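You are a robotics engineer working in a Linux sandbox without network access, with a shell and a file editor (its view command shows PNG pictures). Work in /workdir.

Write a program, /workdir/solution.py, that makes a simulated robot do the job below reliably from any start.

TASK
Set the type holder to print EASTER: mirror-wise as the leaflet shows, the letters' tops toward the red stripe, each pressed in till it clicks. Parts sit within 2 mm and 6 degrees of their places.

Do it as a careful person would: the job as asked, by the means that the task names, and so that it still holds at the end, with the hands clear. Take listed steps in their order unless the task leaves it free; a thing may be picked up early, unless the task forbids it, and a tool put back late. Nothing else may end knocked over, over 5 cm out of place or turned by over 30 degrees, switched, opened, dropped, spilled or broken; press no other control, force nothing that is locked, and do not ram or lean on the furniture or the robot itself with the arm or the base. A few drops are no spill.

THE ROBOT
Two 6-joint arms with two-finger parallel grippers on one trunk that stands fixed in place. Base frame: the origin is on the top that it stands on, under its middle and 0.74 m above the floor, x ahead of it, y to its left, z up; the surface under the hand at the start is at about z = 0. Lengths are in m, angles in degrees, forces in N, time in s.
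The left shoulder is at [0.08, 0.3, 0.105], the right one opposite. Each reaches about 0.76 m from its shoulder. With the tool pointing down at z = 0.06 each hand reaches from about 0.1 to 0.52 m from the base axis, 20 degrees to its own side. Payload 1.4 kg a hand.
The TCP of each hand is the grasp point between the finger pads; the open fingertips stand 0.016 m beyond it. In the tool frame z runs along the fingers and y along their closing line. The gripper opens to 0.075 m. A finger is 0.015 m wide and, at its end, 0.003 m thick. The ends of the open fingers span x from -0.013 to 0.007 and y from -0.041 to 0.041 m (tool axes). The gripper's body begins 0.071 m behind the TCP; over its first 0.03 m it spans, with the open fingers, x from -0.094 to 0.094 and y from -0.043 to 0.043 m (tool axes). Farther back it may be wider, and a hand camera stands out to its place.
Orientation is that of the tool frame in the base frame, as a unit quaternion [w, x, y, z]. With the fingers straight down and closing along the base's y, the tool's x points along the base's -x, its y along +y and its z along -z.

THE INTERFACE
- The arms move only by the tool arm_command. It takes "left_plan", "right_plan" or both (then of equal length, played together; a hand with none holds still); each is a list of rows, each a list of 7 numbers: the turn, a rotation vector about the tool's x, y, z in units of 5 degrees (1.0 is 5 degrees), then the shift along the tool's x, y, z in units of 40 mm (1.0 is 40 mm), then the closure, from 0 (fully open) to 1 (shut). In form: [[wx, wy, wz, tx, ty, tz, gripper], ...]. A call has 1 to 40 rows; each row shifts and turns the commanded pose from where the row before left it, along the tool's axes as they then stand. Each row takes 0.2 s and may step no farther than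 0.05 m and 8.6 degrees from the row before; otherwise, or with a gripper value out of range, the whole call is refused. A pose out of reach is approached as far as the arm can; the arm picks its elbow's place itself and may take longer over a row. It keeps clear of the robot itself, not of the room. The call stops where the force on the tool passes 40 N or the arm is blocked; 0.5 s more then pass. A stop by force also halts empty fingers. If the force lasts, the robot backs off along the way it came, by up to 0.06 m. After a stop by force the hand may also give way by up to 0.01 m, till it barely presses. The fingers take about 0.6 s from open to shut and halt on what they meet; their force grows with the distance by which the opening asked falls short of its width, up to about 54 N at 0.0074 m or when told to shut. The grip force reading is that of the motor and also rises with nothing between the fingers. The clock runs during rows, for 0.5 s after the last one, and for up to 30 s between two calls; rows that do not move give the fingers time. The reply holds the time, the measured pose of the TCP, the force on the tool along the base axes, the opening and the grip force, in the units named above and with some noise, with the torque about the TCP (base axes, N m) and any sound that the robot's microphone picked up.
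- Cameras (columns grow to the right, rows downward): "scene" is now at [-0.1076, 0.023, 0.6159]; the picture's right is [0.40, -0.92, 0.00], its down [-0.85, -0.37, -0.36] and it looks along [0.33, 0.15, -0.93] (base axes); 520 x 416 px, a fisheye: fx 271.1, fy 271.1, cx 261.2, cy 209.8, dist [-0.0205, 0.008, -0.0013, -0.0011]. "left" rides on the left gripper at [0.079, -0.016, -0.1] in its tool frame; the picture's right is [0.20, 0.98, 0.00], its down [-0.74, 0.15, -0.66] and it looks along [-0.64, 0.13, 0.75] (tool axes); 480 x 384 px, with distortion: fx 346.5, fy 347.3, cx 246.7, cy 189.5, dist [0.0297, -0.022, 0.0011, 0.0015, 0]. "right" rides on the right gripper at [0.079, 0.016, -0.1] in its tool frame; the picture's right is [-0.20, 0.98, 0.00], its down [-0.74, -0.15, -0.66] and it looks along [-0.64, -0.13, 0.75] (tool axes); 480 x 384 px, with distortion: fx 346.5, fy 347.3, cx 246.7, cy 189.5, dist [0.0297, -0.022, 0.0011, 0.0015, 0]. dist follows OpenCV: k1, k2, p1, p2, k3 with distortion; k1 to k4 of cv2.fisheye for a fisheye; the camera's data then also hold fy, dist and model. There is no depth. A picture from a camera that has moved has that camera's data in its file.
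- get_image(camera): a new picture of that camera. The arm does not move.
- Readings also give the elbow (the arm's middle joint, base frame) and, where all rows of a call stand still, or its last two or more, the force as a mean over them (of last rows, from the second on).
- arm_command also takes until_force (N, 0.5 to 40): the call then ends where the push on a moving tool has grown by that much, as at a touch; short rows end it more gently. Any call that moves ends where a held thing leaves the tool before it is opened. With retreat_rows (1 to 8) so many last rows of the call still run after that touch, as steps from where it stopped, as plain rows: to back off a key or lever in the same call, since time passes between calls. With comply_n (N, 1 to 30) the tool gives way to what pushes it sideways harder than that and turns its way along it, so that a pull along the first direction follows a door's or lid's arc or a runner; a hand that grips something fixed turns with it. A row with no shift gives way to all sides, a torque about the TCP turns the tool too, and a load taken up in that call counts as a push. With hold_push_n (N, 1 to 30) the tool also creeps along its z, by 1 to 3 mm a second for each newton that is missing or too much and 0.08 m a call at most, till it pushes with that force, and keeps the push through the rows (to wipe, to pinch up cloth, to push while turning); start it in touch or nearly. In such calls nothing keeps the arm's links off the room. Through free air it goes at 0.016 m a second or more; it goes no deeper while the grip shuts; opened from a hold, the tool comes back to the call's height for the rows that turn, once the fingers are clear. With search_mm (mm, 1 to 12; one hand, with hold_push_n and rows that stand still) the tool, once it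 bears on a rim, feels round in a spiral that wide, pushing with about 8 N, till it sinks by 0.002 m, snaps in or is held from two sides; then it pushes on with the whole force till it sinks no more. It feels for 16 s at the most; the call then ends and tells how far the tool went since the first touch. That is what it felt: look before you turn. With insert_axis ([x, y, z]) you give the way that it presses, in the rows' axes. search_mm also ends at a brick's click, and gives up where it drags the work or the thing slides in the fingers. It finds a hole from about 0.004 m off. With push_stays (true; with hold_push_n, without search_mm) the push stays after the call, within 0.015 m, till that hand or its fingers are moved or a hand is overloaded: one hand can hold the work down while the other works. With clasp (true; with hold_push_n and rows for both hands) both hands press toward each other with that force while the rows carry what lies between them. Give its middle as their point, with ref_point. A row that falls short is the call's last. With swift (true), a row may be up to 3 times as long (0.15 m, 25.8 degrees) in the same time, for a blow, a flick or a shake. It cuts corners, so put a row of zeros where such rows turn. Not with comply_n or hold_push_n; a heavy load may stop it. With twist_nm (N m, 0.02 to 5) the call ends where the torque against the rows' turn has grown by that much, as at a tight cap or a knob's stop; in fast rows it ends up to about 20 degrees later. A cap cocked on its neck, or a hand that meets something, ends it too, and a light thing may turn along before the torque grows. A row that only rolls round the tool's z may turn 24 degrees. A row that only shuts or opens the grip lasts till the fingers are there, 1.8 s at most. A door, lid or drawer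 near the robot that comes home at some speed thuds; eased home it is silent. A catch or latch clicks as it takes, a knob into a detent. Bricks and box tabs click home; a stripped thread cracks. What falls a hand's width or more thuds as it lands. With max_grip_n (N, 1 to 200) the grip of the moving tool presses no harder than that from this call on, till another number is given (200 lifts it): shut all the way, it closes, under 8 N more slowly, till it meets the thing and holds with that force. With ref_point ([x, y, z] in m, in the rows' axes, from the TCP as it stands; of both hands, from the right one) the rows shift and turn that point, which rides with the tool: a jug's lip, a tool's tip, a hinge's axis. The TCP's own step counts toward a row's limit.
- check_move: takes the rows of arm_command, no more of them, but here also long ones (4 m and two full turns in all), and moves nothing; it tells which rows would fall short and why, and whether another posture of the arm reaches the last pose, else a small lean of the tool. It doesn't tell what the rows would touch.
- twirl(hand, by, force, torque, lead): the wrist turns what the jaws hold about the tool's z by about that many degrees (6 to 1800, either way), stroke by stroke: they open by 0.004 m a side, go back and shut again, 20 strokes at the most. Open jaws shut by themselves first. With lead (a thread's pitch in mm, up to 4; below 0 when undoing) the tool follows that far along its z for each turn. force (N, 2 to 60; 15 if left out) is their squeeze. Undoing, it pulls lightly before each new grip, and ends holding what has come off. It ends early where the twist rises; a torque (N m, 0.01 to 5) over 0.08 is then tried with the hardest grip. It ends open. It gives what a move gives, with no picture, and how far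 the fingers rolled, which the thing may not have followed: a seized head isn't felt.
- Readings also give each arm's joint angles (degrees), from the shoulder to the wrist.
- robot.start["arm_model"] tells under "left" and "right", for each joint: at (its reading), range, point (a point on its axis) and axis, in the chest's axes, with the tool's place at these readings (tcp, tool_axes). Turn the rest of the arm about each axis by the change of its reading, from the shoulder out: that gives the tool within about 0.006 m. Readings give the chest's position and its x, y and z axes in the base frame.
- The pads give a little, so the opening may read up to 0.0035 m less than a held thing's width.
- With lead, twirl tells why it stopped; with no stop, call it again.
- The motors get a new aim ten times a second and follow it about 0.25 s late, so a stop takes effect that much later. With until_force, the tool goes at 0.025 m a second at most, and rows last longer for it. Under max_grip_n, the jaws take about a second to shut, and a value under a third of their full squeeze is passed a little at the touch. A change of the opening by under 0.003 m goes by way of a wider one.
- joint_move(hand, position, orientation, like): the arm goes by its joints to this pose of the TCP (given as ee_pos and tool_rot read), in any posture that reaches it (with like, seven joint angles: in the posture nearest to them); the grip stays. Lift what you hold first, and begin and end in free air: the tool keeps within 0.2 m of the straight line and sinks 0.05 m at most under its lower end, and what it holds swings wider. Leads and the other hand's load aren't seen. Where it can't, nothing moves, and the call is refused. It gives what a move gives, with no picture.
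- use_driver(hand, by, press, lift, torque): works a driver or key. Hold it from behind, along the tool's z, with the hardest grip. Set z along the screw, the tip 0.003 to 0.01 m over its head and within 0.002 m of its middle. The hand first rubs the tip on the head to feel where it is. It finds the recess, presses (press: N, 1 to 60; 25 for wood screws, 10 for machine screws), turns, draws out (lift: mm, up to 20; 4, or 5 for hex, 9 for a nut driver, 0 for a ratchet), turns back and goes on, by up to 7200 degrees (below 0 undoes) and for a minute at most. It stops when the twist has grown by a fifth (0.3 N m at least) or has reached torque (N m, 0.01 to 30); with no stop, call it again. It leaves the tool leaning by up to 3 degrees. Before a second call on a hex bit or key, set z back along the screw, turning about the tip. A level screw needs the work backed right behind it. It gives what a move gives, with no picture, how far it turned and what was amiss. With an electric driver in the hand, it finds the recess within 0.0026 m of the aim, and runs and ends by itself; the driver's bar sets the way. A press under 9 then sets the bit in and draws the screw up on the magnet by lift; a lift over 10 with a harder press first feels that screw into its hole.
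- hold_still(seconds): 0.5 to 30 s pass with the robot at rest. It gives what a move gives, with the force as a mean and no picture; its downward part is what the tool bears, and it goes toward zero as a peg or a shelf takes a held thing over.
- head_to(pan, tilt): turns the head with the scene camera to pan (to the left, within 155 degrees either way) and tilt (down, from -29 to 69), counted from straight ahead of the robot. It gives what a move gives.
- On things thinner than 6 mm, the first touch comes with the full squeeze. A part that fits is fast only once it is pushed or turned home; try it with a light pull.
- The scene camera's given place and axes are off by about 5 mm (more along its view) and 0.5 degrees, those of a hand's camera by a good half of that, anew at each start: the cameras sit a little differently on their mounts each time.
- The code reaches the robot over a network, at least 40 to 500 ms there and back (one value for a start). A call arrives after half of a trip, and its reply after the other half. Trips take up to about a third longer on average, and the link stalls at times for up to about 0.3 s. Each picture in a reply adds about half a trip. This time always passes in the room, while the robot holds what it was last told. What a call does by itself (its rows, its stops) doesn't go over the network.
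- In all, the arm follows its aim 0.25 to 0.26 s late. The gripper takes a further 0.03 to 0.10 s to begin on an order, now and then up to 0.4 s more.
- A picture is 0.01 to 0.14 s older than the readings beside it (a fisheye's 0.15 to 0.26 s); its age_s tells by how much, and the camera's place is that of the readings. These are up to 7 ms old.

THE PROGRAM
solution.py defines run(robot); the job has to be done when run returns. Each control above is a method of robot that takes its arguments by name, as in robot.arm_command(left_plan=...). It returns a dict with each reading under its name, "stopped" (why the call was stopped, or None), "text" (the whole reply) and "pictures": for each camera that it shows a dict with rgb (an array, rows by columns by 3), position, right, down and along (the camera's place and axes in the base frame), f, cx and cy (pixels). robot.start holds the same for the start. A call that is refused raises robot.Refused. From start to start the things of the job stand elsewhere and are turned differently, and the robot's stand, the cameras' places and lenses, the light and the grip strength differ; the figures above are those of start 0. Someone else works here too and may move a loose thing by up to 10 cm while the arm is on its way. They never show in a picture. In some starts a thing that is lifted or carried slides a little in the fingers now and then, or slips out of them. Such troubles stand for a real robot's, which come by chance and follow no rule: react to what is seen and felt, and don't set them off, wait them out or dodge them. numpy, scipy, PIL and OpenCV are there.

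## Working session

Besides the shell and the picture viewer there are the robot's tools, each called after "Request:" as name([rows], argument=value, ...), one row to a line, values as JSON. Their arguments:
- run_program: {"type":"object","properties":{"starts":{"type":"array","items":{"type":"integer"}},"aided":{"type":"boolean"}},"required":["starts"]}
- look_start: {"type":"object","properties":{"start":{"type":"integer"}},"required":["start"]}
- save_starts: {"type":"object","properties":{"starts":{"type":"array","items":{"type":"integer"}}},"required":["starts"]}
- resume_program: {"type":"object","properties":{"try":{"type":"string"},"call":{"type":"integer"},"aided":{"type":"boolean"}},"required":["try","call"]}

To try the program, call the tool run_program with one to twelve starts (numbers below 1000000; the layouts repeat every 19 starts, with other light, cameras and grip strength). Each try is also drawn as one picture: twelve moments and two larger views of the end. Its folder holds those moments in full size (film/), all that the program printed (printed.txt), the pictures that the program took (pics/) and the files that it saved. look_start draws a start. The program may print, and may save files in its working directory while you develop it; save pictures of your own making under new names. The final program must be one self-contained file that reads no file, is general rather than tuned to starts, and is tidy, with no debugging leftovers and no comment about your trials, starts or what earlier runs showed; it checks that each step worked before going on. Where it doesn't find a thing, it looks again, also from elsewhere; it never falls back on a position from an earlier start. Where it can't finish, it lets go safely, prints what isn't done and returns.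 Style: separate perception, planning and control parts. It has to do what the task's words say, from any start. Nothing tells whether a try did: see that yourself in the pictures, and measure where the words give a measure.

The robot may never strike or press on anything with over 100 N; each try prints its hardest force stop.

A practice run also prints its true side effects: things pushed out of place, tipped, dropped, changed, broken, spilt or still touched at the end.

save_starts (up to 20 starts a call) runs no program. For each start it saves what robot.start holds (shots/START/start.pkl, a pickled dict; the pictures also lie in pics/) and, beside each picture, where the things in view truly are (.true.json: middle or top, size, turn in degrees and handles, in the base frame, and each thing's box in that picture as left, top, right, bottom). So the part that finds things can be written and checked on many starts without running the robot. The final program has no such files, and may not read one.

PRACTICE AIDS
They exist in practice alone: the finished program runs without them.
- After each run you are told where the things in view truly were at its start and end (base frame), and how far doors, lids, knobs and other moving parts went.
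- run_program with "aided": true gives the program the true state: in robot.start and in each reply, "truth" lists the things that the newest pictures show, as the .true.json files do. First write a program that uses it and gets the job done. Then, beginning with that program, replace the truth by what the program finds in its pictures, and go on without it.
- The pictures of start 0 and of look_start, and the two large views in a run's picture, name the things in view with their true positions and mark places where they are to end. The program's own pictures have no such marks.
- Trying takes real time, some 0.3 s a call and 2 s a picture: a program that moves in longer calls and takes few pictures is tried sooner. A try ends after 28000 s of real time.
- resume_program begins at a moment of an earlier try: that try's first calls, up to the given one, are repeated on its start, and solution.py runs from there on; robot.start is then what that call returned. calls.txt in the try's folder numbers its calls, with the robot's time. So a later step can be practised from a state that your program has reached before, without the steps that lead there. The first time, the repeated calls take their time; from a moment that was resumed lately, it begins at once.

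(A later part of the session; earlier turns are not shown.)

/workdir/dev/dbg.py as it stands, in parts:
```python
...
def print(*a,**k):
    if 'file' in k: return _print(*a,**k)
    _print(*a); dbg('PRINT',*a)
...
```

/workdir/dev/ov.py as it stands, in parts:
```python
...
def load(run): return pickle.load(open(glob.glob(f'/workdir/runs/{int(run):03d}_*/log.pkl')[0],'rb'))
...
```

```bash
cd /workdir; cat dev/p4_scene.py dev/p5_arm.py dev/p6_plan.py; cat dev/common.py dev/mont.py
```

```text
def top_view(view, camera, height, step):
    """A grid of points on a level over the whole work area, and their pixels."""
    xs, ys = np.arange(-0.04, 0.68, step), np.arange(-0.62, 0.62, step)
    points = np.stack([*np.meshgrid(xs, ys, indexing="ij"), np.full((len(xs), len(ys)), height)], -1)
    return points, view.project(apply(inverse(camera), points))


def find_outline(view, camera, edges, height, step, yaws):
    """Poses on a level at which the picture has edges like these, as (score, pose), best first."""
    points, pixels = top_view(view, camera, height, step)
    cues, which = np.unique(edges.cue, return_inverse=True)
    shown = ndimage.binary_erosion(sample(view.hidden, pixels) == 0, iterations=2)[..., None]
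    slopes = [np.stack(np.gradient(ndimage.gaussian_filter(sample(view.channel(cue), pixels), 1.0)), -1) for cue in cues]
    directions = np.concatenate([shown * slope / (np.linalg.norm(slope, axis=2, keepdims=True) + 0.02)
                                 for slope in slopes], 2).astype(np.float32)
    radius = int(np.linalg.norm(edges.points, axis=1).max() / step) + 1
    directions = np.pad(directions, ((radius, radius), (radius, radius), (0, 0)))
    found = []
    for yaw in yaws:
        rows, columns = np.round(apply(turn(Z, yaw), edges.points)[:, :2] / step).astype(int).T + radius
        kernel = np.zeros((2 * radius + 1, 2 * radius + 1, len(cues), 2), np.float32)
        np.add.at(kernel, (rows, columns, which), apply(turn(Z, yaw), edges.inward)[:, :2] / len(rows))
        scores = cv2.matchTemplate(directions, kernel.reshape(*kernel.shape[:2], -1), cv2.TM_CCORR)
        best = np.unravel_index(np.argmax(scores), scores.shape)
        found.append((scores[best], shift(points[best]) @ turn(Z, yaw)))
    return sorted(found, key=lambda item: -item[0])


def find_holder(view, camera, yaws, filled, covered=0):
    """The best fit of the holder anywhere in a picture, for these yaws."""
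    guesses = []
    for _, pose in find_outline(view, camera, HOLDER_EDGES, HOLDER_TOP, 2.5 * MM, yaws):
        if len(guesses) < 4 and not any(is_near(pose, other, 8 * MM, 12) for other in guesses):
            guesses.append(pose)
    fits = [fit_holder(view, inverse(camera) @ guess, 3 * MM, filled, covered) for guess in guesses]
    return max(fits, key=lambda fit: fit.count * fit.support)


def shows_holder(fit):
    return fit.support > 0.62 and fit.count > 80


def find_board(view, camera):
    score, pose = find_outline(view, camera, BOARD_EDGES, BOARD_THICKNESS, 5 * MM, range(0, 180, 2))[0]
    return pose if score > 0.25 else None


def find_leaflet(view, camera):
    score, pose = find_outline(view, camera, LEAFLET_EDGES, 0, 5 * MM, range(-140, -38, 2))[0]
    return pose if score > 0.45 else None


def spot_blocks(view, camera, world):
    """Rough places of the loose blocks in the scene picture, by their coloured sides."""
    step = 2.5 * MM
    points, pixels = top_view(view, camera, 18 * MM, step)
    excluded = view.hidden | fixture_mask(view, camera, world, 2)
    spots = []
    for letter in BODY_CHROMA:
        colour = sample(view.likeness(letter) * (excluded == 0), pixels)
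        near, wide = (ndimage.uniform_filter(colour, size) * (size * step) ** 2 for size in (13, 25))
        area = near - 0.7 * (wide - near)
        peaked = ndimage.gaussian_filter(colour, 3)
        for peak in zip(*np.nonzero((peaked == ndimage.maximum_filter(peaked, 13)) & (area > 35 * MM * MM))):
            spots.append((area[peak], letter, points[peak] + 7 * MM * unit((points[peak] - camera[:3, 3]) * [1, 1, 0])))
    blocks = []
    for area, letter, place in sorted(spots, key=lambda spot: -spot[0]):
        if all(np.linalg.norm((place - block.place)[:2]) > 22 * MM for block in blocks):
            blocks.append(Block(letter, shift([*place[:2], world.floor_height(place) + BLOCK_HALF[2]]), quality=area / MM ** 2))
    return blocks
class Arm:
    """Where an arm truly is at its readings.

    Sightings of the holder teach it the joints' offsets and sag, how the camera sits on its mount
    and where the arm's foot stands.
    """

    SPREAD = np.r_[[3] * 6, [5] * 6, np.radians([0.3] * 3), [3 * MM] * 3, np.radians([1] * 3), [8 * MM] * 3]
    NOISE = np.r_[np.radians([0.3] * 3), [0.8 * MM] * 3]
    WEIGHT = np.array([-40, 0, -130]) * MM  # the hand's centre of mass in the tool's frame

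    def __init__(self, kinematics, mount):
        self.kinematics, self.mount = kinematics, mount
        self.tool_in_camera = inverse(mount)
        self.errors = np.zeros(len(self.SPREAD))
        self.sightings = []

    def droop(self, joints, errors):
        """How far the joints truly are beyond their readings."""
        links = self.kinematics.links(joints)
        weight = apply(links[-1] @ self.kinematics.tool, self.WEIGHT)
        levers = [np.sum(np.cross(weight - apply(link, point), -Z) * (link[..., :3, :3] @ axis), -1)
                  for link, point, axis in zip(links, self.kinematics.points, self.kinematics.axes)]
        return errors[:6] + errors[6:12] * np.stack(levers, -1)

    def camera(self, joints, errors=None):
        errors = self.errors if errors is None else errors
        flange = self.kinematics.forward(joints + self.droop(joints, errors))
        return twist_pose(errors[18:]) @ flange @ self.mount @ twist_pose(errors[12:18])

    def tool(self, joints):
        return self.camera(joints) @ self.tool_in_camera

    def joints(self, tool):
        """The readings at which the tool truly has this pose."""
        held = self.mount @ twist_pose(self.errors[12:18]) @ self.tool_in_camera
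        true = self.kinematics.solve(inverse(twist_pose(self.errors[18:])) @ tool @ inverse(held))
        return true - self.droop(true - self.droop(true, self.errors), self.errors)

    def margin(self, tool):
        return self.kinematics.margin(self.joints(tool))

    def learn(self, joints, holder, seen):
        """Takes in a sighting of the holder; gives how badly the sightings agree (1 is usual)."""
        self.sightings.append((joints, inverse(holder), seen))
        all_joints, backs, seens = map(np.array, zip(*self.sightings))

        def misses(scaled):
            twists = pose_twist(backs @ self.camera(all_joints, scaled * self.SPREAD) @ seens)
            return np.r_[(twists / self.NOISE).ravel(), scaled]

        solution = least_squares(misses, self.errors / self.SPREAD, max_nfev=6)
        self.errors = solution.x * self.SPREAD
        return np.sqrt(2 * solution.cost / (6 * len(self.sightings)))

    def unlearn(self):
        self.errors, self.sightings = np.zeros_like(self.errors), []

    def points(self, joints, opening, load=None):
        """Points on the hand, its camera and its wrist, and on a block at load in the tool's frame."""
        riding = [hand_points(round(opening, 3)), apply(inverse(self.tool_in_camera), box_grid(*CAMERA_BODY, (3, 3, 2)))]
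        if load is not None:
            riding.append(apply(load, box_grid(-BLOCK_HALF, BLOCK_HALF, (3, 3, 2))))
        kinematics = self.kinematics
        outward, sideways = -kinematics.axes[4], kinematics.axes[1]
        wrist = kinematics.wrist + box_grid(*WRIST_BODY, (4, 2, 2)) @ [outward, sideways, np.cross(outward, sideways)]
        link = twist_pose(self.errors[18:]) @ kinematics.links(joints + self.droop(joints, self.errors))[3]
        return np.concatenate([apply(self.tool(joints), np.concatenate(riding)), apply(link, wrist)], -2)

    def fixtures(self):
        return [(twist_pose(self.errors[18:]) @ pose, half) for pose, half in ROBOT_BOXES]
# ======================================================================================
# Planning.
# ======================================================================================

HOVER = 32 * MM  # how far the hand waits above where it takes or leaves a block
CLEAR_HEIGHT = 62 * MM  # above all blocks, also the seated ones
GRIP_SLACK = 14 * MM
YAWS = np.arange(0, 360, 15)
PITCHES = np.array([-45, -30, -15, 0, 15, 30])
# A grasp is a stand, that is the block's orientation under a hand of yaw 0, and the hand's pitch.
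STANDS = np.array([turn(Z, yaw) @ rest for rest in RESTING for yaw in (0, 90, 180, 270)])
GRIPS = tool_pose(np.zeros(3), 0, PITCHES) @ shift(-FINGER_TIP * Z)  # fingertips at the block's middle
GRASPS = inverse(STANDS)[:, None] @ GRIPS


def stand_index(poses):
    return np.argmax(np.einsum("...ij,sij->...s", poses[..., :3, :3], STANDS[:, :3, :3]), -1)


def grip_width(load):
    """The width between the fingers of a block at this pose in the tool's frame."""
    return 2 * BLOCK_HALF[np.argmax(np.abs(load[1, :3]))]


def strain(arm, boxes, tools, opening, hover=HOVER * Z):
    """The cost of poses of the tool: 0 with room all round, infinite where one can't be had."""
    joints = arm.joints(tools)
    margin = np.minimum(arm.kinematics.margin(joints), arm.margin(shift(hover) @ tools))
    cost, usable = np.full(margin.shape, np.inf), margin > 1.5
    if np.any(usable):
        gaps = clearances(boxes + arm.fixtures(), arm.points(joints[usable], opening)) / MM
        tightness = np.where(gaps > 1.5, (np.maximum(0, 10 - gaps) / 6) ** 2, np.inf).sum(-1)
        cost[usable] = tightness + (np.maximum(0, 11 - margin[usable]) / 8) ** 2
    return cost


def pitch_cost(pitch):
    return (pitch / 60) ** 2


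class Planner:
    """The cheapest way from a loose block to its slot.

    A block that a hand can't seat as it lies is put down and taken anew: to turn it, to roll it
    onto another face, or to pass it to the other hand.
    """

    REGRASP = 2.0

    def __init__(self, world, arms, letter, slot, place, block=None):
        self.world, self.arms = world, arms
        self.boxes = world.obstacles(without=block)
        self.seats = seated_pose(world.holder, slot) @ turn(Z, np.array([0, 180][:1 + (letter in TURNABLE)]))
        self.spots = self.free_spots()
        detours = sum(np.linalg.norm(self.spots - end, axis=1) for end in (place, self.seats[0, :3, 3]))
        stances = (shift(self.spots + 11 * MM * Z)[:, None] @ turn(Z, YAWS))[:, :, None] @ GRIPS
        self.stance_costs = {side: strain(arm, self.boxes, stances, 2 * BLOCK_HALF[1] + GRIP_SLACK) + pitch_cost(PITCHES)
                             + detours[:, None, None] / 4 for side, arm in arms.items()}
        seating = {side: np.full(GRASPS.shape[:2], np.inf) for side in arms}
        for side, stand in itertools.product(arms, range(4)):
            seating[side][stand] = self.seating_costs(side, inverse(GRASPS[stand])).min(0)
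        # What is left to pay with the block held in each grasp, and with it lying at each spot.
        self.held_costs = seating
        for _ in range(5):
            self.lying_costs = self.costs_of_lying()
            self.held_costs = {side: np.minimum(seating[side], self.costs_of_putting_down(side)) for side in arms}

    def free_spots(self):
        """Places with a flat floor and room round them."""
        spots = box_grid([0.10, -0.36, 0], [0.46, 0.36, 0], (10, 19, 1))
        spots[:, 2] = self.world.floor_height(spots)
        around = spots[:, None] + box_grid([-30 * MM, -30 * MM, 5 * MM], [30 * MM, 30 * MM, 5 * MM], (5, 5, 1))
        flat = np.ptp(self.world.floor_height(around), axis=1) < MM
        free = clearances(self.boxes + ROBOT_BOXES, around).min(1) > 2 * MM
        return spots[flat & free & (spots[:, 2] < HOLDER_TOP - MM)]

    def seating_costs(self, side, loads):
        """For each seat, the costs of setting in a block that is at these poses in the tool's frame."""
        tools = self.seats[:, None] @ inverse(loads)
        leans = np.degrees(np.arccos(np.clip(-tools[..., 2, 2], -1, 1)))
        costs = strain(self.arms[side], self.boxes, shift(2 * MM * Z) @ tools, grip_width(loads[0]) + 4 * MM)
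        return np.where(leans < 36, costs + 4 * pitch_cost(leans), np.inf)

    def costs_of_lying(self):
        """By stand, spot and the yaw of the hand that left the block there."""
        costs = np.inf
        for side, quarter in itertools.product(self.arms, range(4)):
            stances = np.roll(self.stance_costs[side], -quarter * len(YAWS) // 4, 1)
            held = self.held_costs[side][stand_index(turn(Z, -90 * quarter) @ STANDS)]
            costs = np.minimum(costs, (stances + held[:, None, None]).min(-1))
        return costs + self.REGRASP

    @staticmethod
    def releases(stand, pitch):
        """Ways to let go of a grasp: (the stand that the block falls into, the hand's pitch, cost)."""
        for roll, (index, released) in itertools.product((0, 90, -90), enumerate(PITCHES)):
            lean = abs(released - PITCHES[pitch] - roll)
            if lean <= (30 if roll else 15):
                yield stand_index(turn(Y, roll) @ STANDS[stand]), index, 4 * (lean / 30) ** 3

    def costs_of_putting_down(self, side):
        cheapest = (self.stance_costs[side] + self.lying_costs[..., None]).min((1, 2), initial=np.inf)
        return np.array([[min(cheapest[falls, released] + cost for falls, released, cost in self.releases(stand, pitch))
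                          for pitch in range(len(PITCHES))] for stand in range(len(STANDS))])

    def grasps(self, block):
        """The ways to take a block, best first: (side, tool in the block's frame, the way up)."""
        options = []
        for side, stand in itertools.product(self.arms, range(len(STANDS))):
            up = block.pose[:3, :3] @ STANDS[stand, 2, :3]
            if up[2] > 0.65:
                opening = grip_width(inverse(GRASPS[stand, 0])) + GRIP_SLACK
                costs = strain(self.arms[side], self.boxes, block.pose @ GRASPS[stand], opening, HOVER * up)
                costs += pitch_cost(PITCHES) + self.held_costs[side][stand]
                options += [(cost, side, grasp, up) for cost, grasp in zip(costs, GRASPS[stand]) if cost < np.inf]
        return [option[1:] for option in sorted(options, key=lambda option: option[0])]

    def destinations(self, side, load):
        """Where to bring a block that is at load in the tool's frame, best first: (its pose, is a seat)."""
        misfits = pose_gap(GRASPS.reshape(-1, 4, 4), inverse(load))[1]
        stand, pitch = np.unravel_index(np.argmin(misfits), GRASPS.shape[:2])
        slid = max(0, np.linalg.norm(load[:3, 3] - FINGER_TIP * Z) - 5 * MM) / MM
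        options = [(cost + slid, seat, True) for cost, seat in zip(self.seating_costs(side, load[None])[:, 0], self.seats)]
        for falls, released, extra in self.releases(stand, pitch):
            stances = self.stance_costs[side][..., released]
            costs = stances + extra + np.minimum(self.lying_costs[falls], 1000)
            for spot, yaw in zip(*np.unravel_index(np.argsort(costs, None)[:8], costs.shape)):
                pose = turn(Z, YAWS[yaw]) @ turn(Y, PITCHES[released] - PITCHES[pitch]) @ STANDS[stand]
                options.append((costs[spot, yaw], shift(self.spots[spot] + half_height(pose) * Z) @ pose, False))
        return [option[1:] for option in sorted(options, key=lambda option: option[0]) if option[0] < np.inf]


def viewpoints(arm, world, place):
    """Poses from which a hand's camera sees a place from above all blocks, with their costs."""
    yaws, pitches, heights, rises = box_grid([0, -30, 85 * MM, 0], [345, 15, 110 * MM, 0.36], (24, 4, 2, 3)).T
    tools = tool_pose(heights[:, None] * Z, yaws, pitches)
    cameras = tools @ inverse(arm.tool_in_camera)
    rays = unit(cameras[:, :3, 2] - rises[:, None] * cameras[:, :3, 1])
    distances = (place[2] - cameras[:, 2, 3]) / rays[:, 2]
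    tools[:, :2, 3] = (place - cameras[:, :3, 3] - distances[:, None] * rays)[:, :2]
    costs = strain(arm, world.obstacles(), tools, FULL_OPENING, 0 * Z) + 12 * distances + pitch_cost(pitches)
    return tools[costs < np.inf], costs[costs < np.inf]


def novelty_cost(tools, earlier):
    """Is high for poses that look the same way as earlier ones did."""
    return sum(np.maximum(0, 1.6 - pose_gap(tools, other)[1] / 90) ** 2 for other in earlier)


def park_pose(arm):
    """Off to the arm's own side, out of the scene camera's view of the table."""
    foot = arm.kinematics.points[0]
    azimuth = 45 * np.sign(foot[1])
    return tool_pose(apply(turn(Z, azimuth), 0.22 * X) + [*foot[:2], 0.12], azimuth)


def joint_path(arm, waypoints, step):
    """Postures at most step and 7 degrees apart, from the first waypoint through the others."""
    path = [waypoints[0]]
    for start, end in zip(waypoints, waypoints[1:]):
        tools = arm.kinematics.forward(np.linspace(start, end, 11))
        distances, angles = pose_gap(tools[:-1], tools[1:])
        path += list(np.linspace(start, end, 1 + max(1, int(np.ceil(10 * max(distances.max() / step, angles.max() / 7)))))[1:])


def plan_route(arm, world, start, end, opening, load):
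    """Waypoints (postures) on a way that keeps above all blocks and clear of the rest, or None."""
    boxes = world.obstacles() + arm.fixtures()
    foot = arm.kinematics.points[0]
    home = arm.joints(tool_pose([foot[0] + 0.21, 0.72 * foot[1], 0.12], 0))

    def sweep(first, second):
        return arm.points(joint_path(arm, [first, second], 12 * MM), opening, load)

    def retreats(joints):
        """Higher postures on the way home, each with the room on the way there."""
        shares, rises = np.array([(0, 0), (0, 20), (0.12, 0), (0.25, 10), (0.5, 10), (1, 0)]).T
        postures = joints + shares[:, None] * (home - joints) * [1, 1, 1, 1, 1, 0]
        lacks = np.maximum(0, CLEAR_HEIGHT - arm.points(postures, opening, load)[..., 2].min(-1))
        postures = arm.joints(shift((lacks + rises * MM)[:, None] * Z) @ arm.tool(postures))
        postures = [*postures[arm.kinematics.margin(postures) > 1], joints]
        return [(via, clearances(boxes, sweep(joints, via)).min()) for via in postures]

    exits, entries = retreats(start), retreats(end)
    best, best_room = None, -np.inf
    for first, second in sorted(itertools.product(range(len(exits)), range(len(entries))), key=sum):
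        (out, out_room), (into, into_room) = exits[first], entries[second]
        # An end that is tight in itself only must not get tighter.
        room = min(out_room + max(0, 15 * MM - exits[-1][1]), into_room + max(0, 15 * MM - entries[-1][1]))
        if room > best_room:
            points = sweep(out, into)
            room = min(room, clearances(boxes, points).min(), max(points[..., 2].min() - CLEAR_HEIGHT + 18 * MM, 3 * MM))
            if room > best_room:
                best, best_room = [start, out, into, end], room
            if room > 13 * MM:
                break
    return best if best_room > 0 else None
import sys,pickle,glob,time,json,os
sys.path.insert(0,'/workdir/dev')
for f in sorted(glob.glob('/workdir/dev/p[0-9]_*.py')): exec(compile(open(f).read(),f,'exec'),globals())
from mont import mont
np.set_printoptions(precision=2, suppress=True, linewidth=200)
def toolpose(r,h):
    w=r[h+'_tool_rot']; return pose_of(Rotation.from_quat([*w[1:],w[0]]).as_matrix(),r[h+'_ee_pos'])
def truth_of(start):
    return json.load(open(f'/workdir/shots/{start%19}/pics/000_scene.true.json'))['things']
def true_holder(start):
    t=[t for t in truth_of(start) if t['name']=='type holder'][0]
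    return shift([*t['centre'][:2],0.028])@turn(Z,t['yaw'])
def draw(v,pts,I,s=1,col=(0,255,0),r=1):
    for p in v.project(pts): cv2.circle(I,(int(round((p[0]+.5)*s-.5)),int(round((p[1]+.5)*s-.5))),r,col,-1)
def bgr(v,s=1): return cv2.resize(np.clip(v.rgb[:,:,::-1],0,255).astype(np.uint8),None,fx=s,fy=s,interpolation=cv2.INTER_CUBIC)
def tw(T): return pose_twist(T)*[57.3,57.3,57.3,1e3,1e3,1e3]
import sys,cv2,numpy as np,os
def mont(files,out,cols=3,scale=1.0,label=True):
    ims=[]
    for f in files:
        im=cv2.imread(f) if isinstance(f,str) else f.copy()
        if scale!=1: im=cv2.resize(im,None,fx=scale,fy=scale,interpolation=cv2.INTER_CUBIC if scale>1 else cv2.INTER_AREA)
        if label and isinstance(f,str): cv2.putText(im,os.path.basename(f)[:-4],(3,14),0,0.5,(0,255,255),1)
        ims.append(im)
    h=max(i.shape[0] for i in ims); w=max(i.shape[1] for i in ims)
    ims=[cv2.copyMakeBorder(i,0,h-i.shape[0],0,w-i.shape[1],0) for i in ims]
    while len(ims)%cols: ims.append(ims[0]*0)
    cv2.imwrite(out,np.vstack([np.hstack(ims[k:k+cols]) for k in range(0,len(ims),cols)]))
if __name__=='__main__':
    mont(sys.argv[4:],sys.argv[1],int(sys.argv[2]),float(sys.argv[3]))
```

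```bash
cd /workdir; ls runs/009_start0 runs/009_start0/film; grep -n "INSERT" runs/009_start0/dbg.txt; awk 'NR>=95 && NR<=135' runs/009_start0/dbg.txt | cut -c1-220
```

```text
runs/009_start0:
calls.txt
dbg.txt
film
film.png
log.pkl
pics
printed.txt
solution.py

runs/009_start0/film:
00_0s.png
01_67s.png
02_162s.png
03_225s.png
04_311s.png
05_463s.png
06_524s.png
07_631s.png
08_664s.png
09_714s.png
10_765s.png
11_814s.png
65:  INSERT  0 
115:  INSERT  0 
127:  INSERT  0 
138:  INSERT  0 
149:  INSERT  0 
181:  INSERT  1 
225:  INSERT  2 
285:  INSERT  3 
317:  INSERT  3 
349:  INSERT  3 
442:  INSERT  4 
454:  INSERT  4 
466:  INSERT  4 
478:  INSERT  4 
490:  INSERT  4 
502:  INSERT  4 
514:  INSERT  4 
535:  INSERT  4 
578:  INSERT  5 
   #72 holder 0.99 304 True
    #73 135s r 2  (262,-83,55 y0 p1) F [0.7, 0.8, 2.3] gap 21.1 
   #74 follow E ('0.96', np.False_) [ 0.1 -0.6 -0.3  0.1  0.   0. ]
   #74 holder 0.99 282 True
    #75 137s r 2  (260,-84,56 y1 p2) F [-0.2, -0.3, 0.5] gap 21.1 
   #76 follow E ('0.94', np.False_) [ 0.   0.3  0.2 -0.1 -0.1  0.1]
   #76 holder 0.99 282 True
   aligned [-1.2 -0.5  0.5  0.9 -6.2  8.8] load [ 1.3 -0.3 14.6]
    #77 155s r 10 {'hold_push_n': 12, 'search_mm': 4} (260,-84,54 y0 p2) F [1.2, -0.4, 9.9] gap 21.1  the right tool went since the first touch: [-0.0002, -0.0001, -0.0001]
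   #78 follow E ('0.94', np.False_) [-1.6 -0.2 -0.1 -0.2 -1.4  1.4]
PRINT Setback with the E: the E does not find its slot
    #80 161s r 22  (221,-456,116 y-44 p-1) F [0.5, -0.8, -0.8] gap 21.1 
    #81 162s r 2  (216,-455,120 y-45 p0) F [0.2, 0.2, 0.5] gap 21.1 
   travel right (215,-455,120 y-45 p0) True [ 0.3 -0.3  0.1  0.1  0.2 -0.4]
   #82 holder 0.90 542 True
  survey [-90.1 265.  -14.1] True True E(256,-516) Y(336,-228) A(187,92) R(633,-499) T(372,-127) R(286,155) P(241,-166) S(480,-545) R(683,-547) E(198,232) S(184,-97)
  DELIVER 0
   #84 follow E ('1.14', np.True_) [ 1.   0.1 -0.2  0.1  0.9 -0.8]
    #86 170s r 21  (266,-83,83 y0 p-1) F [0.3, 1.2, 0.0] gap 21.1 
   travel right (267,-82,79 y0 p0) True [-0.4 -0.4 -0.   0.2 -0.8 -3.6]
  INSERT  0 
   #87 follow E None
PRINT Setback with the E: the E does not show well in the fingers
    #89 175s r 21  (217,-454,118 y-45 p0) F [0.5, -0.2, 0.1] gap 21.1 
   travel right (215,-455,120 y-45 p0) True [ 0.3 -0.3  0.3  0.3  2.2  2. ]
   #90 holder 0.90 543 True
  survey [-90.1 265.  -14.1] True True E(256,-513) Y(336,-228) A(189,90) R(633,-499) T(372,-127) R(286,155) R(683,-547) P(241,-166) S(475,-557) E(198,232) S(184,-97)
  DELIVER 0
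   #92 follow E ('1.13', np.True_) [-0.1  0.1  0.  -0.   0.  -0. ]
    #94 183s r 21  (264,-82,85 y1 p-1) F [-1.0, 0.1, -0.3] gap 21.1 
    #95 184s r 2  (266,-82,78 y0 p0) F [-0.3, -0.2, 0.0] gap 21.1 
   travel right (267,-82,79 y0 p0) True [-0.   0.2  0.   0.4 -0.3  1.7]
  INSERT  0 
   #96 follow E None
PRINT Setback with the E: the E does not show well in the fingers
    #98 190s r 21  (216,-454,119 y-45 p0) F [1.1, -0.2, -0.2] gap 21.1 
   travel right (215,-455,120 y-45 p0) True [ 0.2 -0.2  0.2  0.4  1.2  0.7]
   #99 holder 0.90 543 True
  survey [-90.1 265.  -14.1] True True E(256,-516) R(683,-549) Y(336,-228) A(189,90) R(633,-501) T(372,-127) P(241,-166) R(286,153) E(198,232) S(488,-532) S(184,-97)
  DELIVER 0
   #101 follow E ('1.13', np.True_) [ 0.   0.1  0.  -0.   0.  -0. ]
```

```bash
cd /workdir; awk 'NR>=60 && NR<=96' runs/009_start0/dbg.txt | cut -c1-200; echo ...; awk 'NR>=149 && NR<=250' runs/009_start0/dbg.txt | cut -c1-220
```

```text
    #50 82s r 5  (100,38,57 y-30 p-1) F [-0.4, -0.7, -0.7] gap 21.1 
  DELIVER 0
   #51 follow E ('1.03', np.False_) [-0.1  0.9  0.5  0.3  0.6 -0.1]
    #53 87s r 14  (268,-81,83 y0 p0) F [-0.3, -0.1, -0.1] gap 21.1 
   travel right (266,-82,80 y1 p0) True [-0.3 -0.1  0.  -1.7  1.3 -2.2]
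  INSERT  0 
   #54 follow E ('0.90', np.False_) [ 0.4 -0.2  0.1  0.   0.1  0.1]
   #54 holder 0.99 364 True
   aligned [ 0.7  0.6  0.3 -1.5  1.5 35.3] load [ 1.3 -0.3 14.7]
    #55 89s r 4  (265,-82,60 y0 p0) F [0.3, -0.2, -0.5] gap 21.1 
   #56 follow E ('0.92', np.False_) [ 0.1  0.2  0.1 -0.  -0.1  0.2]
   #56 holder 0.99 303 True
   aligned [-0.   0.1 -0.1  0.  -1.  13.1] load [ 1.3 -0.2 14.6]
    #57 107s r 10 {'hold_push_n': 12, 'search_mm': 4} (265,-82,54 y0 p1) F [-0.3, -0.8, 9.0] gap 21.1  the right tool went since the first touch: [-0.0003, 0.0, -0.0002]
   #58 follow E ('0.98', np.False_) [-1.7  0.9 -0.  -0.4 -1.3  1.2]
    #59 108s r 2  (264,-82,55 y0 p0) F [0.5, 0.5, 7.4] gap 21.1 
   #60 follow E ('0.96', np.False_) [ 1.3 -1.  -0.   0.5  1.4 -1.4]
   #60 holder 0.97 282 True
    #61 110s r 2  (265,-81,55 y0 p0) F [-1.1, -1.4, 3.1] gap 21.1 
   #62 follow E ('0.94', np.False_) [ 0.1  0.1  0.  -0.   0.1 -0. ]
   #62 holder 0.98 284 True
    #63 111s r 2  (268,-83,55 y1 p-1) F [0.1, 0.4, 0.1] gap 21.1 
   #64 follow E ('0.94', np.False_) [ 0.1  0.1  0.1 -0.  -0.   0.1]
   #64 holder 1.00 291 True
    #65 113s r 2  (270,-82,57 y0 p-1) F [0.2, -1.1, -0.1] gap 21.1 
   #66 follow E ('0.92', np.False_) [-0.3  0.1 -0.1  0.   0.  -0.1]
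   #66 holder 0.99 309 True
   aligned [ 0.4  0.   0.  -0.1  3.6  9.9] load [ 1.2 -0.3 14.8]
    #67 131s r 10 {'hold_push_n': 12, 'search_mm': 4} (269,-81,55 y0 p-2) F [-0.8, -2.0, 9.1] gap 21.1  the right tool went since the first touch: [-0.0004, -0.0006, -0.0002]
   #68 follow E ('0.98', np.False_) [ 0.7 -0.2  0.3  0.   0.2 -0. ]
    #69 132s r 2  (270,-81,55 y0 p0) F [-0.3, -0.2, 5.9] gap 21.1 
   #70 follow E ('0.94', np.False_) [-0.3 -0.  -0.2 -0.  -0.2  0.2]
   #70 holder 0.97 302 True
    #71 134s r 2  (268,-81,55 y0 p0) F [0.4, -0.3, 4.0] gap 21.1 
   #72 follow E ('0.95', np.False_) [-0.2  0.  -0.  -0.  -0.  -0. ]
   #72 holder 0.99 304 True
    #73 135s r 2  (262,-83,55 y0 p1) F [0.7, 0.8, 2.3] gap 21.1 
...
  INSERT  0 
   #112 follow E ('0.91', np.False_) [ 0.5  0.  -0.   0.1  0.7 -0.7]
   #112 holder 0.99 357 True
   aligned [ 0.8  0.3 -0.2  1.1 -0.8 32.5] load [ 1.3 -0.3 14.7]
    #113 213s r 4  (266,-82,58 y0 p0) F [-0.9, -0.1, 0.4] gap 21.1 
   #114 follow E ('0.96', np.False_) [-0.1  0.5  0.3 -0.1  0.  -0. ]
   #114 holder 0.99 301 True
   aligned [-0.1  0.4  0.2 -0.3  0.2 10.8] load [ 1.3 -0.3 14.7]
    #115 217s r 10 {'hold_push_n': 12, 'search_mm': 4} (266,-82,48 y1 p-1) F [-0.6, 0.6, -1.0] gap 21.1 stopped in row 10 (right hand): it sank and bears again, or is held from two sides; the commanded pose is now  the r
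    #116 218s r 2  (266,-82,48 y0 p-1) F [-0.4, 0.4, 0.4] gap 34.9 
    #117 220s r 5  (266,-83,77 y0 p0) F [-0.9, -0.6, -0.2] gap 34.9 
    #119 225s r 21  (215,-456,121 y-45 p0) F [0.2, -1.0, 1.0] gap 74.8 
   travel right (215,-455,120 y-45 p0) True [-0.3  0.   0.1  0.1 -0.4 -0.7]
   #120 holder 0.90 452 True
  survey [-90.2 264.8 -14.4] True True Y(336,-228) R(683,-549) A(187,92) R(633,-501) T(372,-127) S(478,-547) P(241,-163) R(286,153) E(198,232) S(184,-97)
  FIND A 
    #123 234s r 30  (199,79,85 y-29 p0) F [-0.8, -1.1, -0.5] gap 74.8 
   travel right (201,80,85 y-30 p0) True [-0.1  0.  -0.5  1.  -1.7  0.2]
   #124 seen A+2.08[  -1.8    0.4 -138.2  187.5   93.9   22. ]
  PICK A 1
    #126 241s r 17  (190,94,68 y41 p1) F [-0.5, -1.1, -0.7] gap 41.5 
   travel right (189,94,70 y42 p1) True [ 0.4  0.1  0.5 -0.8 -1.   2.1]
   #127 follow A ('1.32', np.True_) [-0.4  0.8  0.9  1.5 -0.6  0.5]
    #128 243s r 4 {'until_force': 12} (188,94,38 y43 p0) F [0.5, 0.1, 0.0] gap 41.5 
   #129 follow A ('1.24', np.True_) [ 0.2  0.1 -0.4  0.2 -0.1  0.1]
    #130 244s r 2  (187,94,38 y43 p0) F [0.3, -0.1, -0.3] gap 27.2 
    #131 246s r 5  (187,94,68 y43 p0) F [-0.3, -0.2, -0.8] gap 27.2 
  DELIVER 1
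   #132 follow A ('1.03', np.True_) [ 0.7  0.4 -0.4  1.3  0.1  1.3]
    #134 250s r 13  (264,-53,85 y91 p0) F [-0.9, 0.0, 0.4] gap 27.2 
    #135 252s r 2  (265,-52,80 y91 p0) F [0.3, -0.2, 0.3] gap 27.2 
   travel right (265,-52,80 y91 p1) True [ 0.1 -0.2  0.1 -0.3 -0.4  0.1]
  INSERT  1 
   #136 follow A ('1.05', np.True_) [ 0.3  0.9  0.  -1.2  0.3 -1.4]
   #136 holder 0.94 246 True
   aligned [-0.1  1.4 -0.4 -2.2  0.1 30.5] load [ 1.2 -0.2 15.9]
    #137 253s r 3  (265,-54,60 y91 p2) F [-0.1, 0.2, -0.4] gap 27.2 
   #138 follow A ('1.03', np.True_) [-0.6  5.6  0.1 -3.  -0.  -2.3]
   #138 holder 0.84 222 True
    #139 255s r 2  (265,-55,62 y91 p7) F [0.1, -0.1, 0.5] gap 27.2 
   #140 follow A ('1.08', np.True_) [ 0.   1.3  0.  -1.2  0.2 -1.5]
   #140 holder 0.78 200 True
    #141 256s r 2  (265,-55,66 y90 p9) F [1.4, 2.3, 0.1] gap 27.2 
   #142 follow A ('1.10', np.True_) [-0.4 -3.9  0.2  1.2 -0.1  0.5]
   #142 holder 0.77 195 True
    #143 258s r 2  (263,-57,64 y90 p5) F [0.7, 0.6, 0.1] gap 27.2 
   #144 follow A ('1.05', np.True_) [ 0.9  3.3 -0.1 -1.1  0.2 -0.5]
   #144 holder 0.88 246 True
   aligned [ 0.9  2.7  0.1 -0.9 -2.1 10.6] load [-3.1 -0.6 19.6]
    #145 276s r 10 {'hold_push_n': 12, 'search_mm': 4} (263,-56,57 y92 p5) F [1.3, 2.3, 9.4] gap 27.2  the right tool went since the first touch: [-0.0006, -0.0006, 0.0002]
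   #146 follow A ('1.10', np.True_) [ 1.5 -3.4 -0.9  1.5  0.3  1.3]
    #147 279s r 10 {'hold_push_n': 12} (263,-56,56 y91 p5) F [0.2, 2.2, 12.7] gap 27.2 
    #148 282s r 10 {'hold_push_n': 18} (263,-56,56 y91 p5) F [-0.6, 2.8, 17.5] gap 27.2 
    #149 285s r 10 {'hold_push_n': 26} (262,-57,55 y91 p5) F [0.4, 2.6, 25.0] gap 27.2 
    #150 286s r 2  (262,-56,43 y91 p5) F [0.1, 1.5, 16.7] gap 40.8 
    #151 288s r 5  (262,-54,49 y91 p5) F [-0.9, -1.0, 0.7] gap 40.9 
    #153 294s r 26  (215,-456,119 y-45 p1) F [0.2, -0.3, -0.7] gap 74.8 
   travel right (215,-455,120 y-45 p0) True [ 1.1  0.5 -0.2 -0.4 -0.5  1.2]
   #154 holder 0.90 382 True
  survey [-90.1 264.7 -15. ] True True Y(336,-228) R(633,-499) R(286,153) T(372,-127) R(683,-547) P(241,-166) E(198,232) S(478,-550) S(184,-97)
  FIND S 
    #157 301s r 19  (194,-111,85 y-45 p0) F [0.5, 0.0, 0.4] gap 74.8 
   travel right (194,-113,85 y-45 p0) True [-0.  -0.2  0.1  1.9  0.8  0.3]
   #158 seen S+2.05[  -0.2   -1.6   39.3  185.9 -104.8   19. ] P+2.28[  -0.2   -2.   -89.3  247.1 -167.4   17.5]
  PICK S 2
    #160 307s r 19  (187,-106,67 y39 p-1) F [0.2, 0.6, -0.4] gap 42.1 
   travel right (185,-105,67 y39 p-1) True [-0.1 -0.   0.2 -1.  -1.9  0.1]
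   #161 follow S ('1.35', True) [ 1.   1.1  0.1 -0.3  0.2  0.3]
    #162 310s r 5 {'until_force': 12} (185,-104,37 y39 p-1) F [0.0, -1.3, -0.2] gap 42.1 
   #163 follow S ('1.31', True) [-0.7  0.2 -0.7 -0.4 -0.4 -0.1]
    #164 311s r 2  (185,-104,36 y39 p0) F [0.3, 0.1, 0.8] gap 26.7 
    #165 313s r 5  (184,-105,66 y39 p0) F [0.6, 0.9, -0.7] gap 26.7 
  DELIVER 2
   #166 follow S ('1.32', True) [ 0.1 -0.7 -0.7  0.2  1.   0.1]
    #168 317s r 14  (265,-28,84 y91 p0) F [-0.3, -0.4, -0.4] gap 26.7 
   travel right (265,-28,83 y91 p0) True [ 0.2 -0.3  0.2 -0.3 -0.7 -1.9]
  INSERT  2 
   #169 follow S ('1.15', True) [-0.  -0.5  0.3  0.   0.   0.2]
   #169 holder 0.85 175 True
   aligned [ 0.2 -0.9 -0.4  0.4 -1.3 33.8] load [ 0.3 -0.2 16.8]
    #170 319s r 4  (265,-28,63 y91 p0) F [-0.1, 0.2, 0.6] gap 26.7 
   #171 follow S ('1.12', True) [-0.5  2.4 -0.4 -1.1 -0.1  0.7]
   #171 holder 0.87 169 True
    #172 320s r 2  (264,-28,60 y91 p0) F [0.0, -0.5, -1.2] gap 26.7 
   #173 follow S ('1.16', True) [ 0.5 -2.7  0.3  1.6  0.  -1.2]
   #173 holder 0.84 166 True
   aligned [ 0.1 -1.5  0.2  0.9  1.2  9.6] load [-0.2 -0.3 17.4]
    #174 325s r 10 {'hold_push_n': 12, 'search_mm': 4} (265,-28,51 y91 p-1) F [-0.5, 0.6, 0.2] gap 26.7 stopped in row 10 (right hand): it sank and bears again, or is held from two sides; the commanded pose is now  the r
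   #175 follow S ('1.13', True) [ 0.7  0.4  0.4 -0.1  0.2  0.1]
    #176 328s r 10 {'hold_push_n': 12} (264,-28,50 y91 p-1) F [0.5, 1.4, 10.7] gap 26.7  heard: snap
    #177 329s r 2  (263,-30,42 y91 p-1) F [-1.5, -1.4, 3.8] gap 41.1 
    #178 330s r 5  (264,-28,63 y91 p-1) F [0.5, 1.2, 0.6] gap 41.1 
    #180 336s r 26  (215,-456,117 y-45 p0) F [0.2, -0.2, 0.6] gap 75.0 
   travel right (215,-455,120 y-45 p0) True [-0.3  0.  -0.1 -0.3 -0.8  2.8]
   #181 holder 0.92 317 True
  survey [-90.  264.7 -14.9] True True Y(336,-228) R(683,-549) T(372,-129) R(636,-501) R(286,153) P(241,-166) E(198,232) S(488,-535) S(568,-552)
  FIND T 
    #184 343s r 20  (380,-145,87 y-45 p0) F [-0.7, 0.5, -0.7] gap 75.0 
   travel right (382,-145,85 y-45 p0) True [-0.2  0.2 -0.2  1.2 -1.1 -1.8]
   #185 seen T+2.24[  -1.     0.2   75.5  377.4 -128.9   19.1]
  PICK T 3
    #187 351s r 24  (379,-128,69 y75 p1) F [-0.6, 0.2, 0.5] gap 42.1 
```

```bash
cd /workdir; python3 dev/ov.py 9 58 136 138 140 171 173
```

```text
58 E (np.float64(0.9690742695812883), np.float64(0.5696659855576196), np.float64(0.4289532395098026)) [-126.96  126.65    0.78    1.2    -0.29   14.77]
  holder 0.9863945578231292 290
136 A (np.float64(1.047461128711829), np.float64(0.7376451777915837), np.float64(0.18710265164693435)) [-178.93   -1.21   -2.26    1.23   -0.19   15.87]
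  holder 0.9425287356321839 246
138 A (np.float64(1.0250093159416462), np.float64(0.7224615452410093), np.float64(0.21293344641545559)) [-179.21   -0.97  -11.08   -1.87   -0.28   18.09]
  holder 0.8409090909090909 222
140 A (np.float64(1.0696470785170389), np.float64(0.7543604543132173), np.float64(0.17846076178882106)) [-178.87   -1.1   -13.6    -2.95   -0.44   19.03]
  holder 0.7755905511811023 197
171 S (np.float64(1.115798822830424), np.float64(0.7740266709316898), np.float64(0.7708665646272107)) [   2.14 -178.41   -1.72    1.44   -0.3    16.16]
  holder 0.8711340206185567 169
173 S (np.float64(1.1604018837957608), np.float64(0.7729846652527146), np.float64(0.7739003618701727)) [ -1.7  178.92   1.01  -0.17  -0.33  17.36]
  holder 0.8426395939086294 166
```

View /workdir/view/m.png

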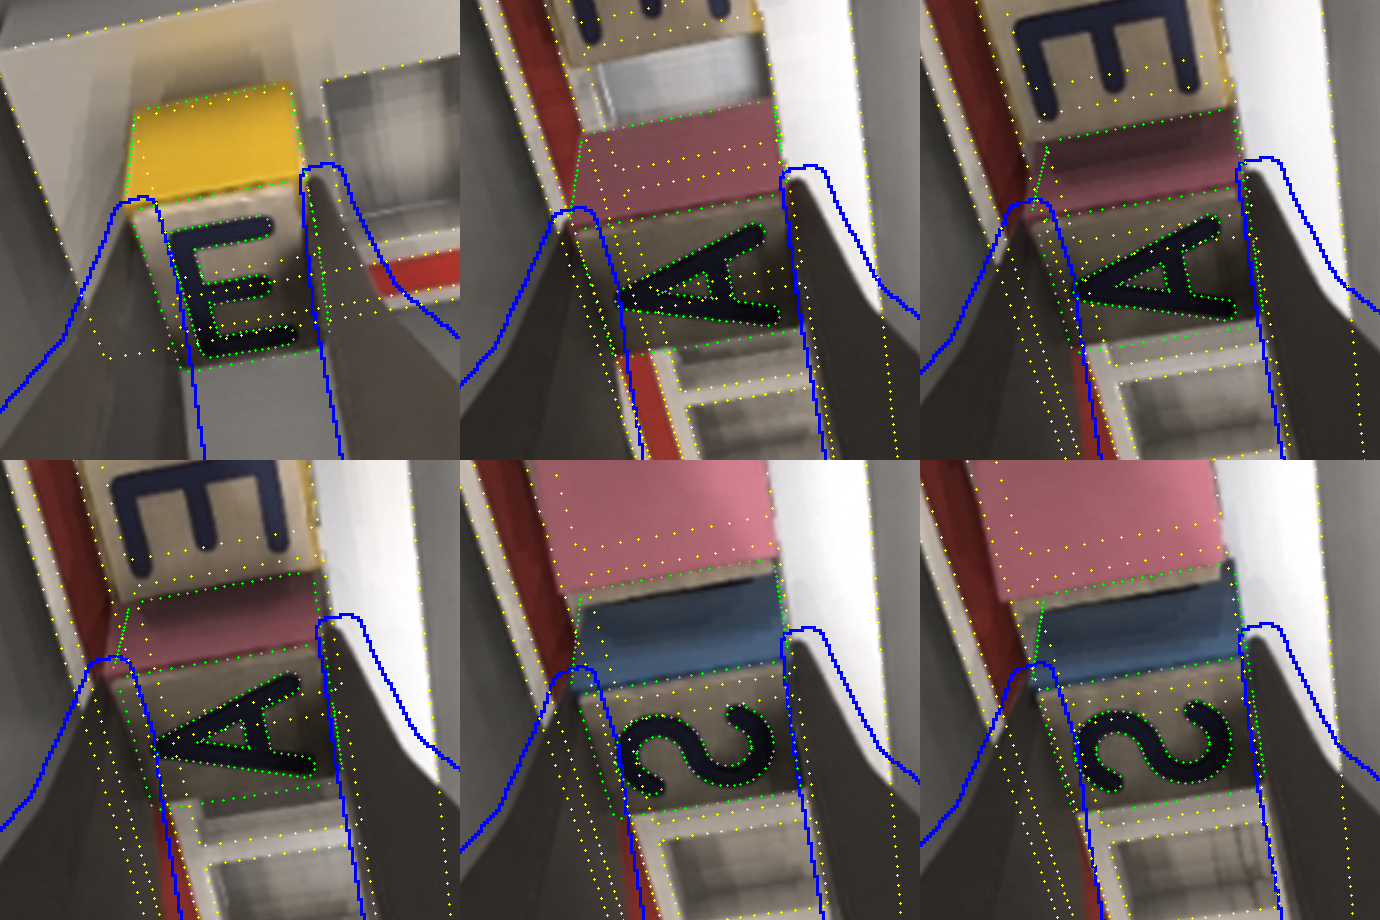

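```bash
cd /workdir; grep -n "it sank" runs/009_start0/dbg.txt | head -3 | cut -c1-700; sed -n 110,120p runs/009_start0/calls.txt | cut -c1-400; python3 - <<'E'
import pickle
st,log=pickle.load(open('/workdir/runs/009_start0/log.pkl','rb'))
print(st.keys()); print(st['arm_model']['right']['range'])
E
cat dev/e5.py | head -80
```

```text
157:    #115 217s r 10 {'hold_push_n': 12, 'search_mm': 4} (266,-82,48 y1 p-1) F [-0.6, 0.6, -1.0] gap 21.1 stopped in row 10 (right hand): it sank and bears again, or is held from two sides; the commanded pose is now  the right tool went since the first touch: [0.0001, 0.0001, -0.0008] heard: snap
236:    #174 325s r 10 {'hold_push_n': 12, 'search_mm': 4} (265,-28,51 y91 p-1) F [-0.5, 0.6, 0.2] gap 26.7 stopped in row 10 (right hand): it sank and bears again, or is held from two sides; the commanded pose is now  the right tool went since the first touch: [0.0013, -0.0007, -0.0076]
552:    #400 755s r 10 {'hold_push_n': 12, 'search_mm': 4} (264,26,48 y91 p0) F [0.9, -0.2, -1.9] gap 26.8 stopped in row 10 (right hand): it sank and bears again, or is held from two sides; the commanded pose is now  the right tool went since the first touch: [0.0005, -0.0012, -0.0073] heard: snap stops so far: 1, the hardest at 40 N
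110 206.6 s check_move
111 211.5 s arm_command
112 211.6 s get_image
113 213.4 s arm_command
114 213.6 s get_image
115 216.9 s arm_command
116 218.1 s arm_command
117 219.8 s arm_command
118 220.0 s check_move
119 224.8 s arm_command
120 224.9 s get_image
dict_keys(['stopped', 'text', 'time_s', 'left_ee_pos', 'left_tool_rot', 'left_contact_force', 'left_wrist_torque', 'left_finger_gap', 'left_finger_force', 'left_joint angles', 'left_elbow', 'right_ee_pos', 'right_tool_rot', 'right_contact_force', 'right_wrist_torque', 'right_finger_gap', 'right_finger_force', 'right_joint angles', 'right_elbow', 'chest position', 'chest axes', 'head pan, tilt', 'truth', 'pictures', 'arm_model'])
[[-148.0, 173.0], [-88.0, 118.0], [0.0, 0.0], [2.0, 175.0], [-88.0, 88.0], [2.0, 178.0], [-118.0, 118.0]]
import pickle,time
np.set_printoptions(precision=2, suppress=True, linewidth=200)
def dbg(*a):
    with open('dbg.txt','a') as f: print(*a,file=f)
def tw(T): return pose_twist(T)*[57.3,57.3,57.3,1e3,1e3,1e3]
LOG=[]

class Calibration:
    """Where a hand's camera truly is: the joints' offsets and sag, the mount and the arm's foot."""
    SPREAD = np.r_[[3] * 6, [5] * 6, np.radians([0.3] * 3), [3 * MM] * 3, np.radians([1] * 3), [5 * MM] * 3]
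    def __init__(self, arm, mount):
        self.arm, self.mount = arm, mount
        self.tool_in_camera = inverse(mount)
        self.values = np.zeros(len(self.SPREAD))
        self.sightings = []
    def levers(self, joints):
        links = self.arm.links(joints)
        weight = apply(links[-1] @ self.arm.tool, [-0.04, 0, -0.13])
        return np.array([np.cross(weight - apply(link, point), -Z) @ link[:3, :3] @ axis
                         for link, point, axis in zip(links, self.arm.points, self.arm.axes)])
    def posture(self, reading, joints):
        return joints, self.levers(joints), inverse(self.arm.forward(joints)) @ reading @ self.mount
    def predict(self, values, joints, levers, mount):
        offsets, sag, slip, foot = np.split(values * self.SPREAD, 4)
        return twist_pose(foot) @ self.arm.forward(joints + offsets + sag * levers) @ mount @ twist_pose(slip)
    def camera(self, reading, joints):
        return self.predict(self.values, *self.posture(reading, joints))
    def tool(self, reading, joints=None):
        joints = self.arm.solve(reading) if joints is None else joints
        return self.camera(reading, joints) @ self.tool_in_camera
    def reading_for(self, tool):
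        reading = tool
        for _ in range(3):
            reading = reading @ inverse(self.tool(reading)) @ tool
        return reading
    def learn(self, reading, joints, holder, seen):
        self.sightings.append((self.posture(reading, joints), inverse(holder), seen))
        noise = np.r_[np.radians([0.3] * 3), [0.8 * MM] * 3]
        def misses(values):
            return np.concatenate([values] + [pose_twist(back @ self.predict(values, *posture) @ seen) / noise
                                              for posture, back, seen in self.sightings])
        self.values = least_squares(misses, self.values, max_nfev=4).x

class Hand:
    def __init__(s,robot,side):
        s.robot,s.side,s.last=robot,side,robot.start
        s.arm=Kinematics(robot.start['arm_model'][side],shift(robot.start['chest position']))
        v=View(robot.start['pictures'][side])
        s.cal=Calibration(s.arm,inverse(s.reading)@v.read_pose)
        t=locate_tool(v,s.cal.tool_in_camera,s.gap)
        dbg('mount',None if t is None else tw(s.cal.mount@t))
        if t is not None: s.cal.tool_in_camera=t
        s.g=0; s.white=(0.04,0.03)
    @property
    def reading(s):
        w=s.last[s.side+'_tool_rot']; return pose_of(Rotation.from_quat([*w[1:],w[0]]).as_matrix(),s.last[s.side+'_ee_pos'])
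    @property
    def joints(s): return np.array(s.last[s.side+'_joint angles'])[s.arm.moving]
    @property
    def gap(s): return s.last[s.side+'_finger_gap']
    @property
    def tool(s): return s.cal.tool(s.reading,s.joints)
    @property
    def camera(s): return s.cal.camera(s.reading,s.joints)
    def rows(s,A,B,g,step=0.035,ang=8):
        rv=pose_twist(inverse(A)@B)[:3]
        n=max(1,int(np.ceil(max(np.linalg.norm(B[:3,3]-A[:3,3])/step,np.degrees(np.linalg.norm(rv))/ang))))
        out=[];R=A[:3,:3]
        for i in range(n):
            out.append([float(x) for x in (*(np.degrees(rv/n)/5),*(R.T@(B[:3,3]-A[:3,3])/n/0.04),g)])
            R=R@Rotation.from_rotvec(rv/n).as_matrix()
        return out
    def cmd(s,rows,**kw):
        s.last=s.robot.arm_command(**{s.side+'_plan':rows},**kw)
        dbg('   ',s.last['time_s'],s.last['stopped'],'F',s.last[s.side+'_contact_force'],'gap',s.gap,s.last[s.side+'_finger_force'],[l for l in s.last['text'].split('\n') if not l.startswith(('left_','right_','time','chest','head','left joints','right joints'))],[k for k in s.last if not k.startswith(('left_','right_','time','chest','head')) and k not in ('text','stopped','pictures','truth')])
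    def go(s,T,g=None,step=0.035,extra=0,**kw):
        if g is not None: s.g=g
        s.cmd(s.rows(s.reading,s.cal.reading_for(T),s.g,step)+[[0,0,0,0,0,0,s.g]]*extra,**kw)
        dbg('go',s.side,T[:3,3]*1e3,'err',tw(inverse(T)@s.tool))
    def look(s):
```

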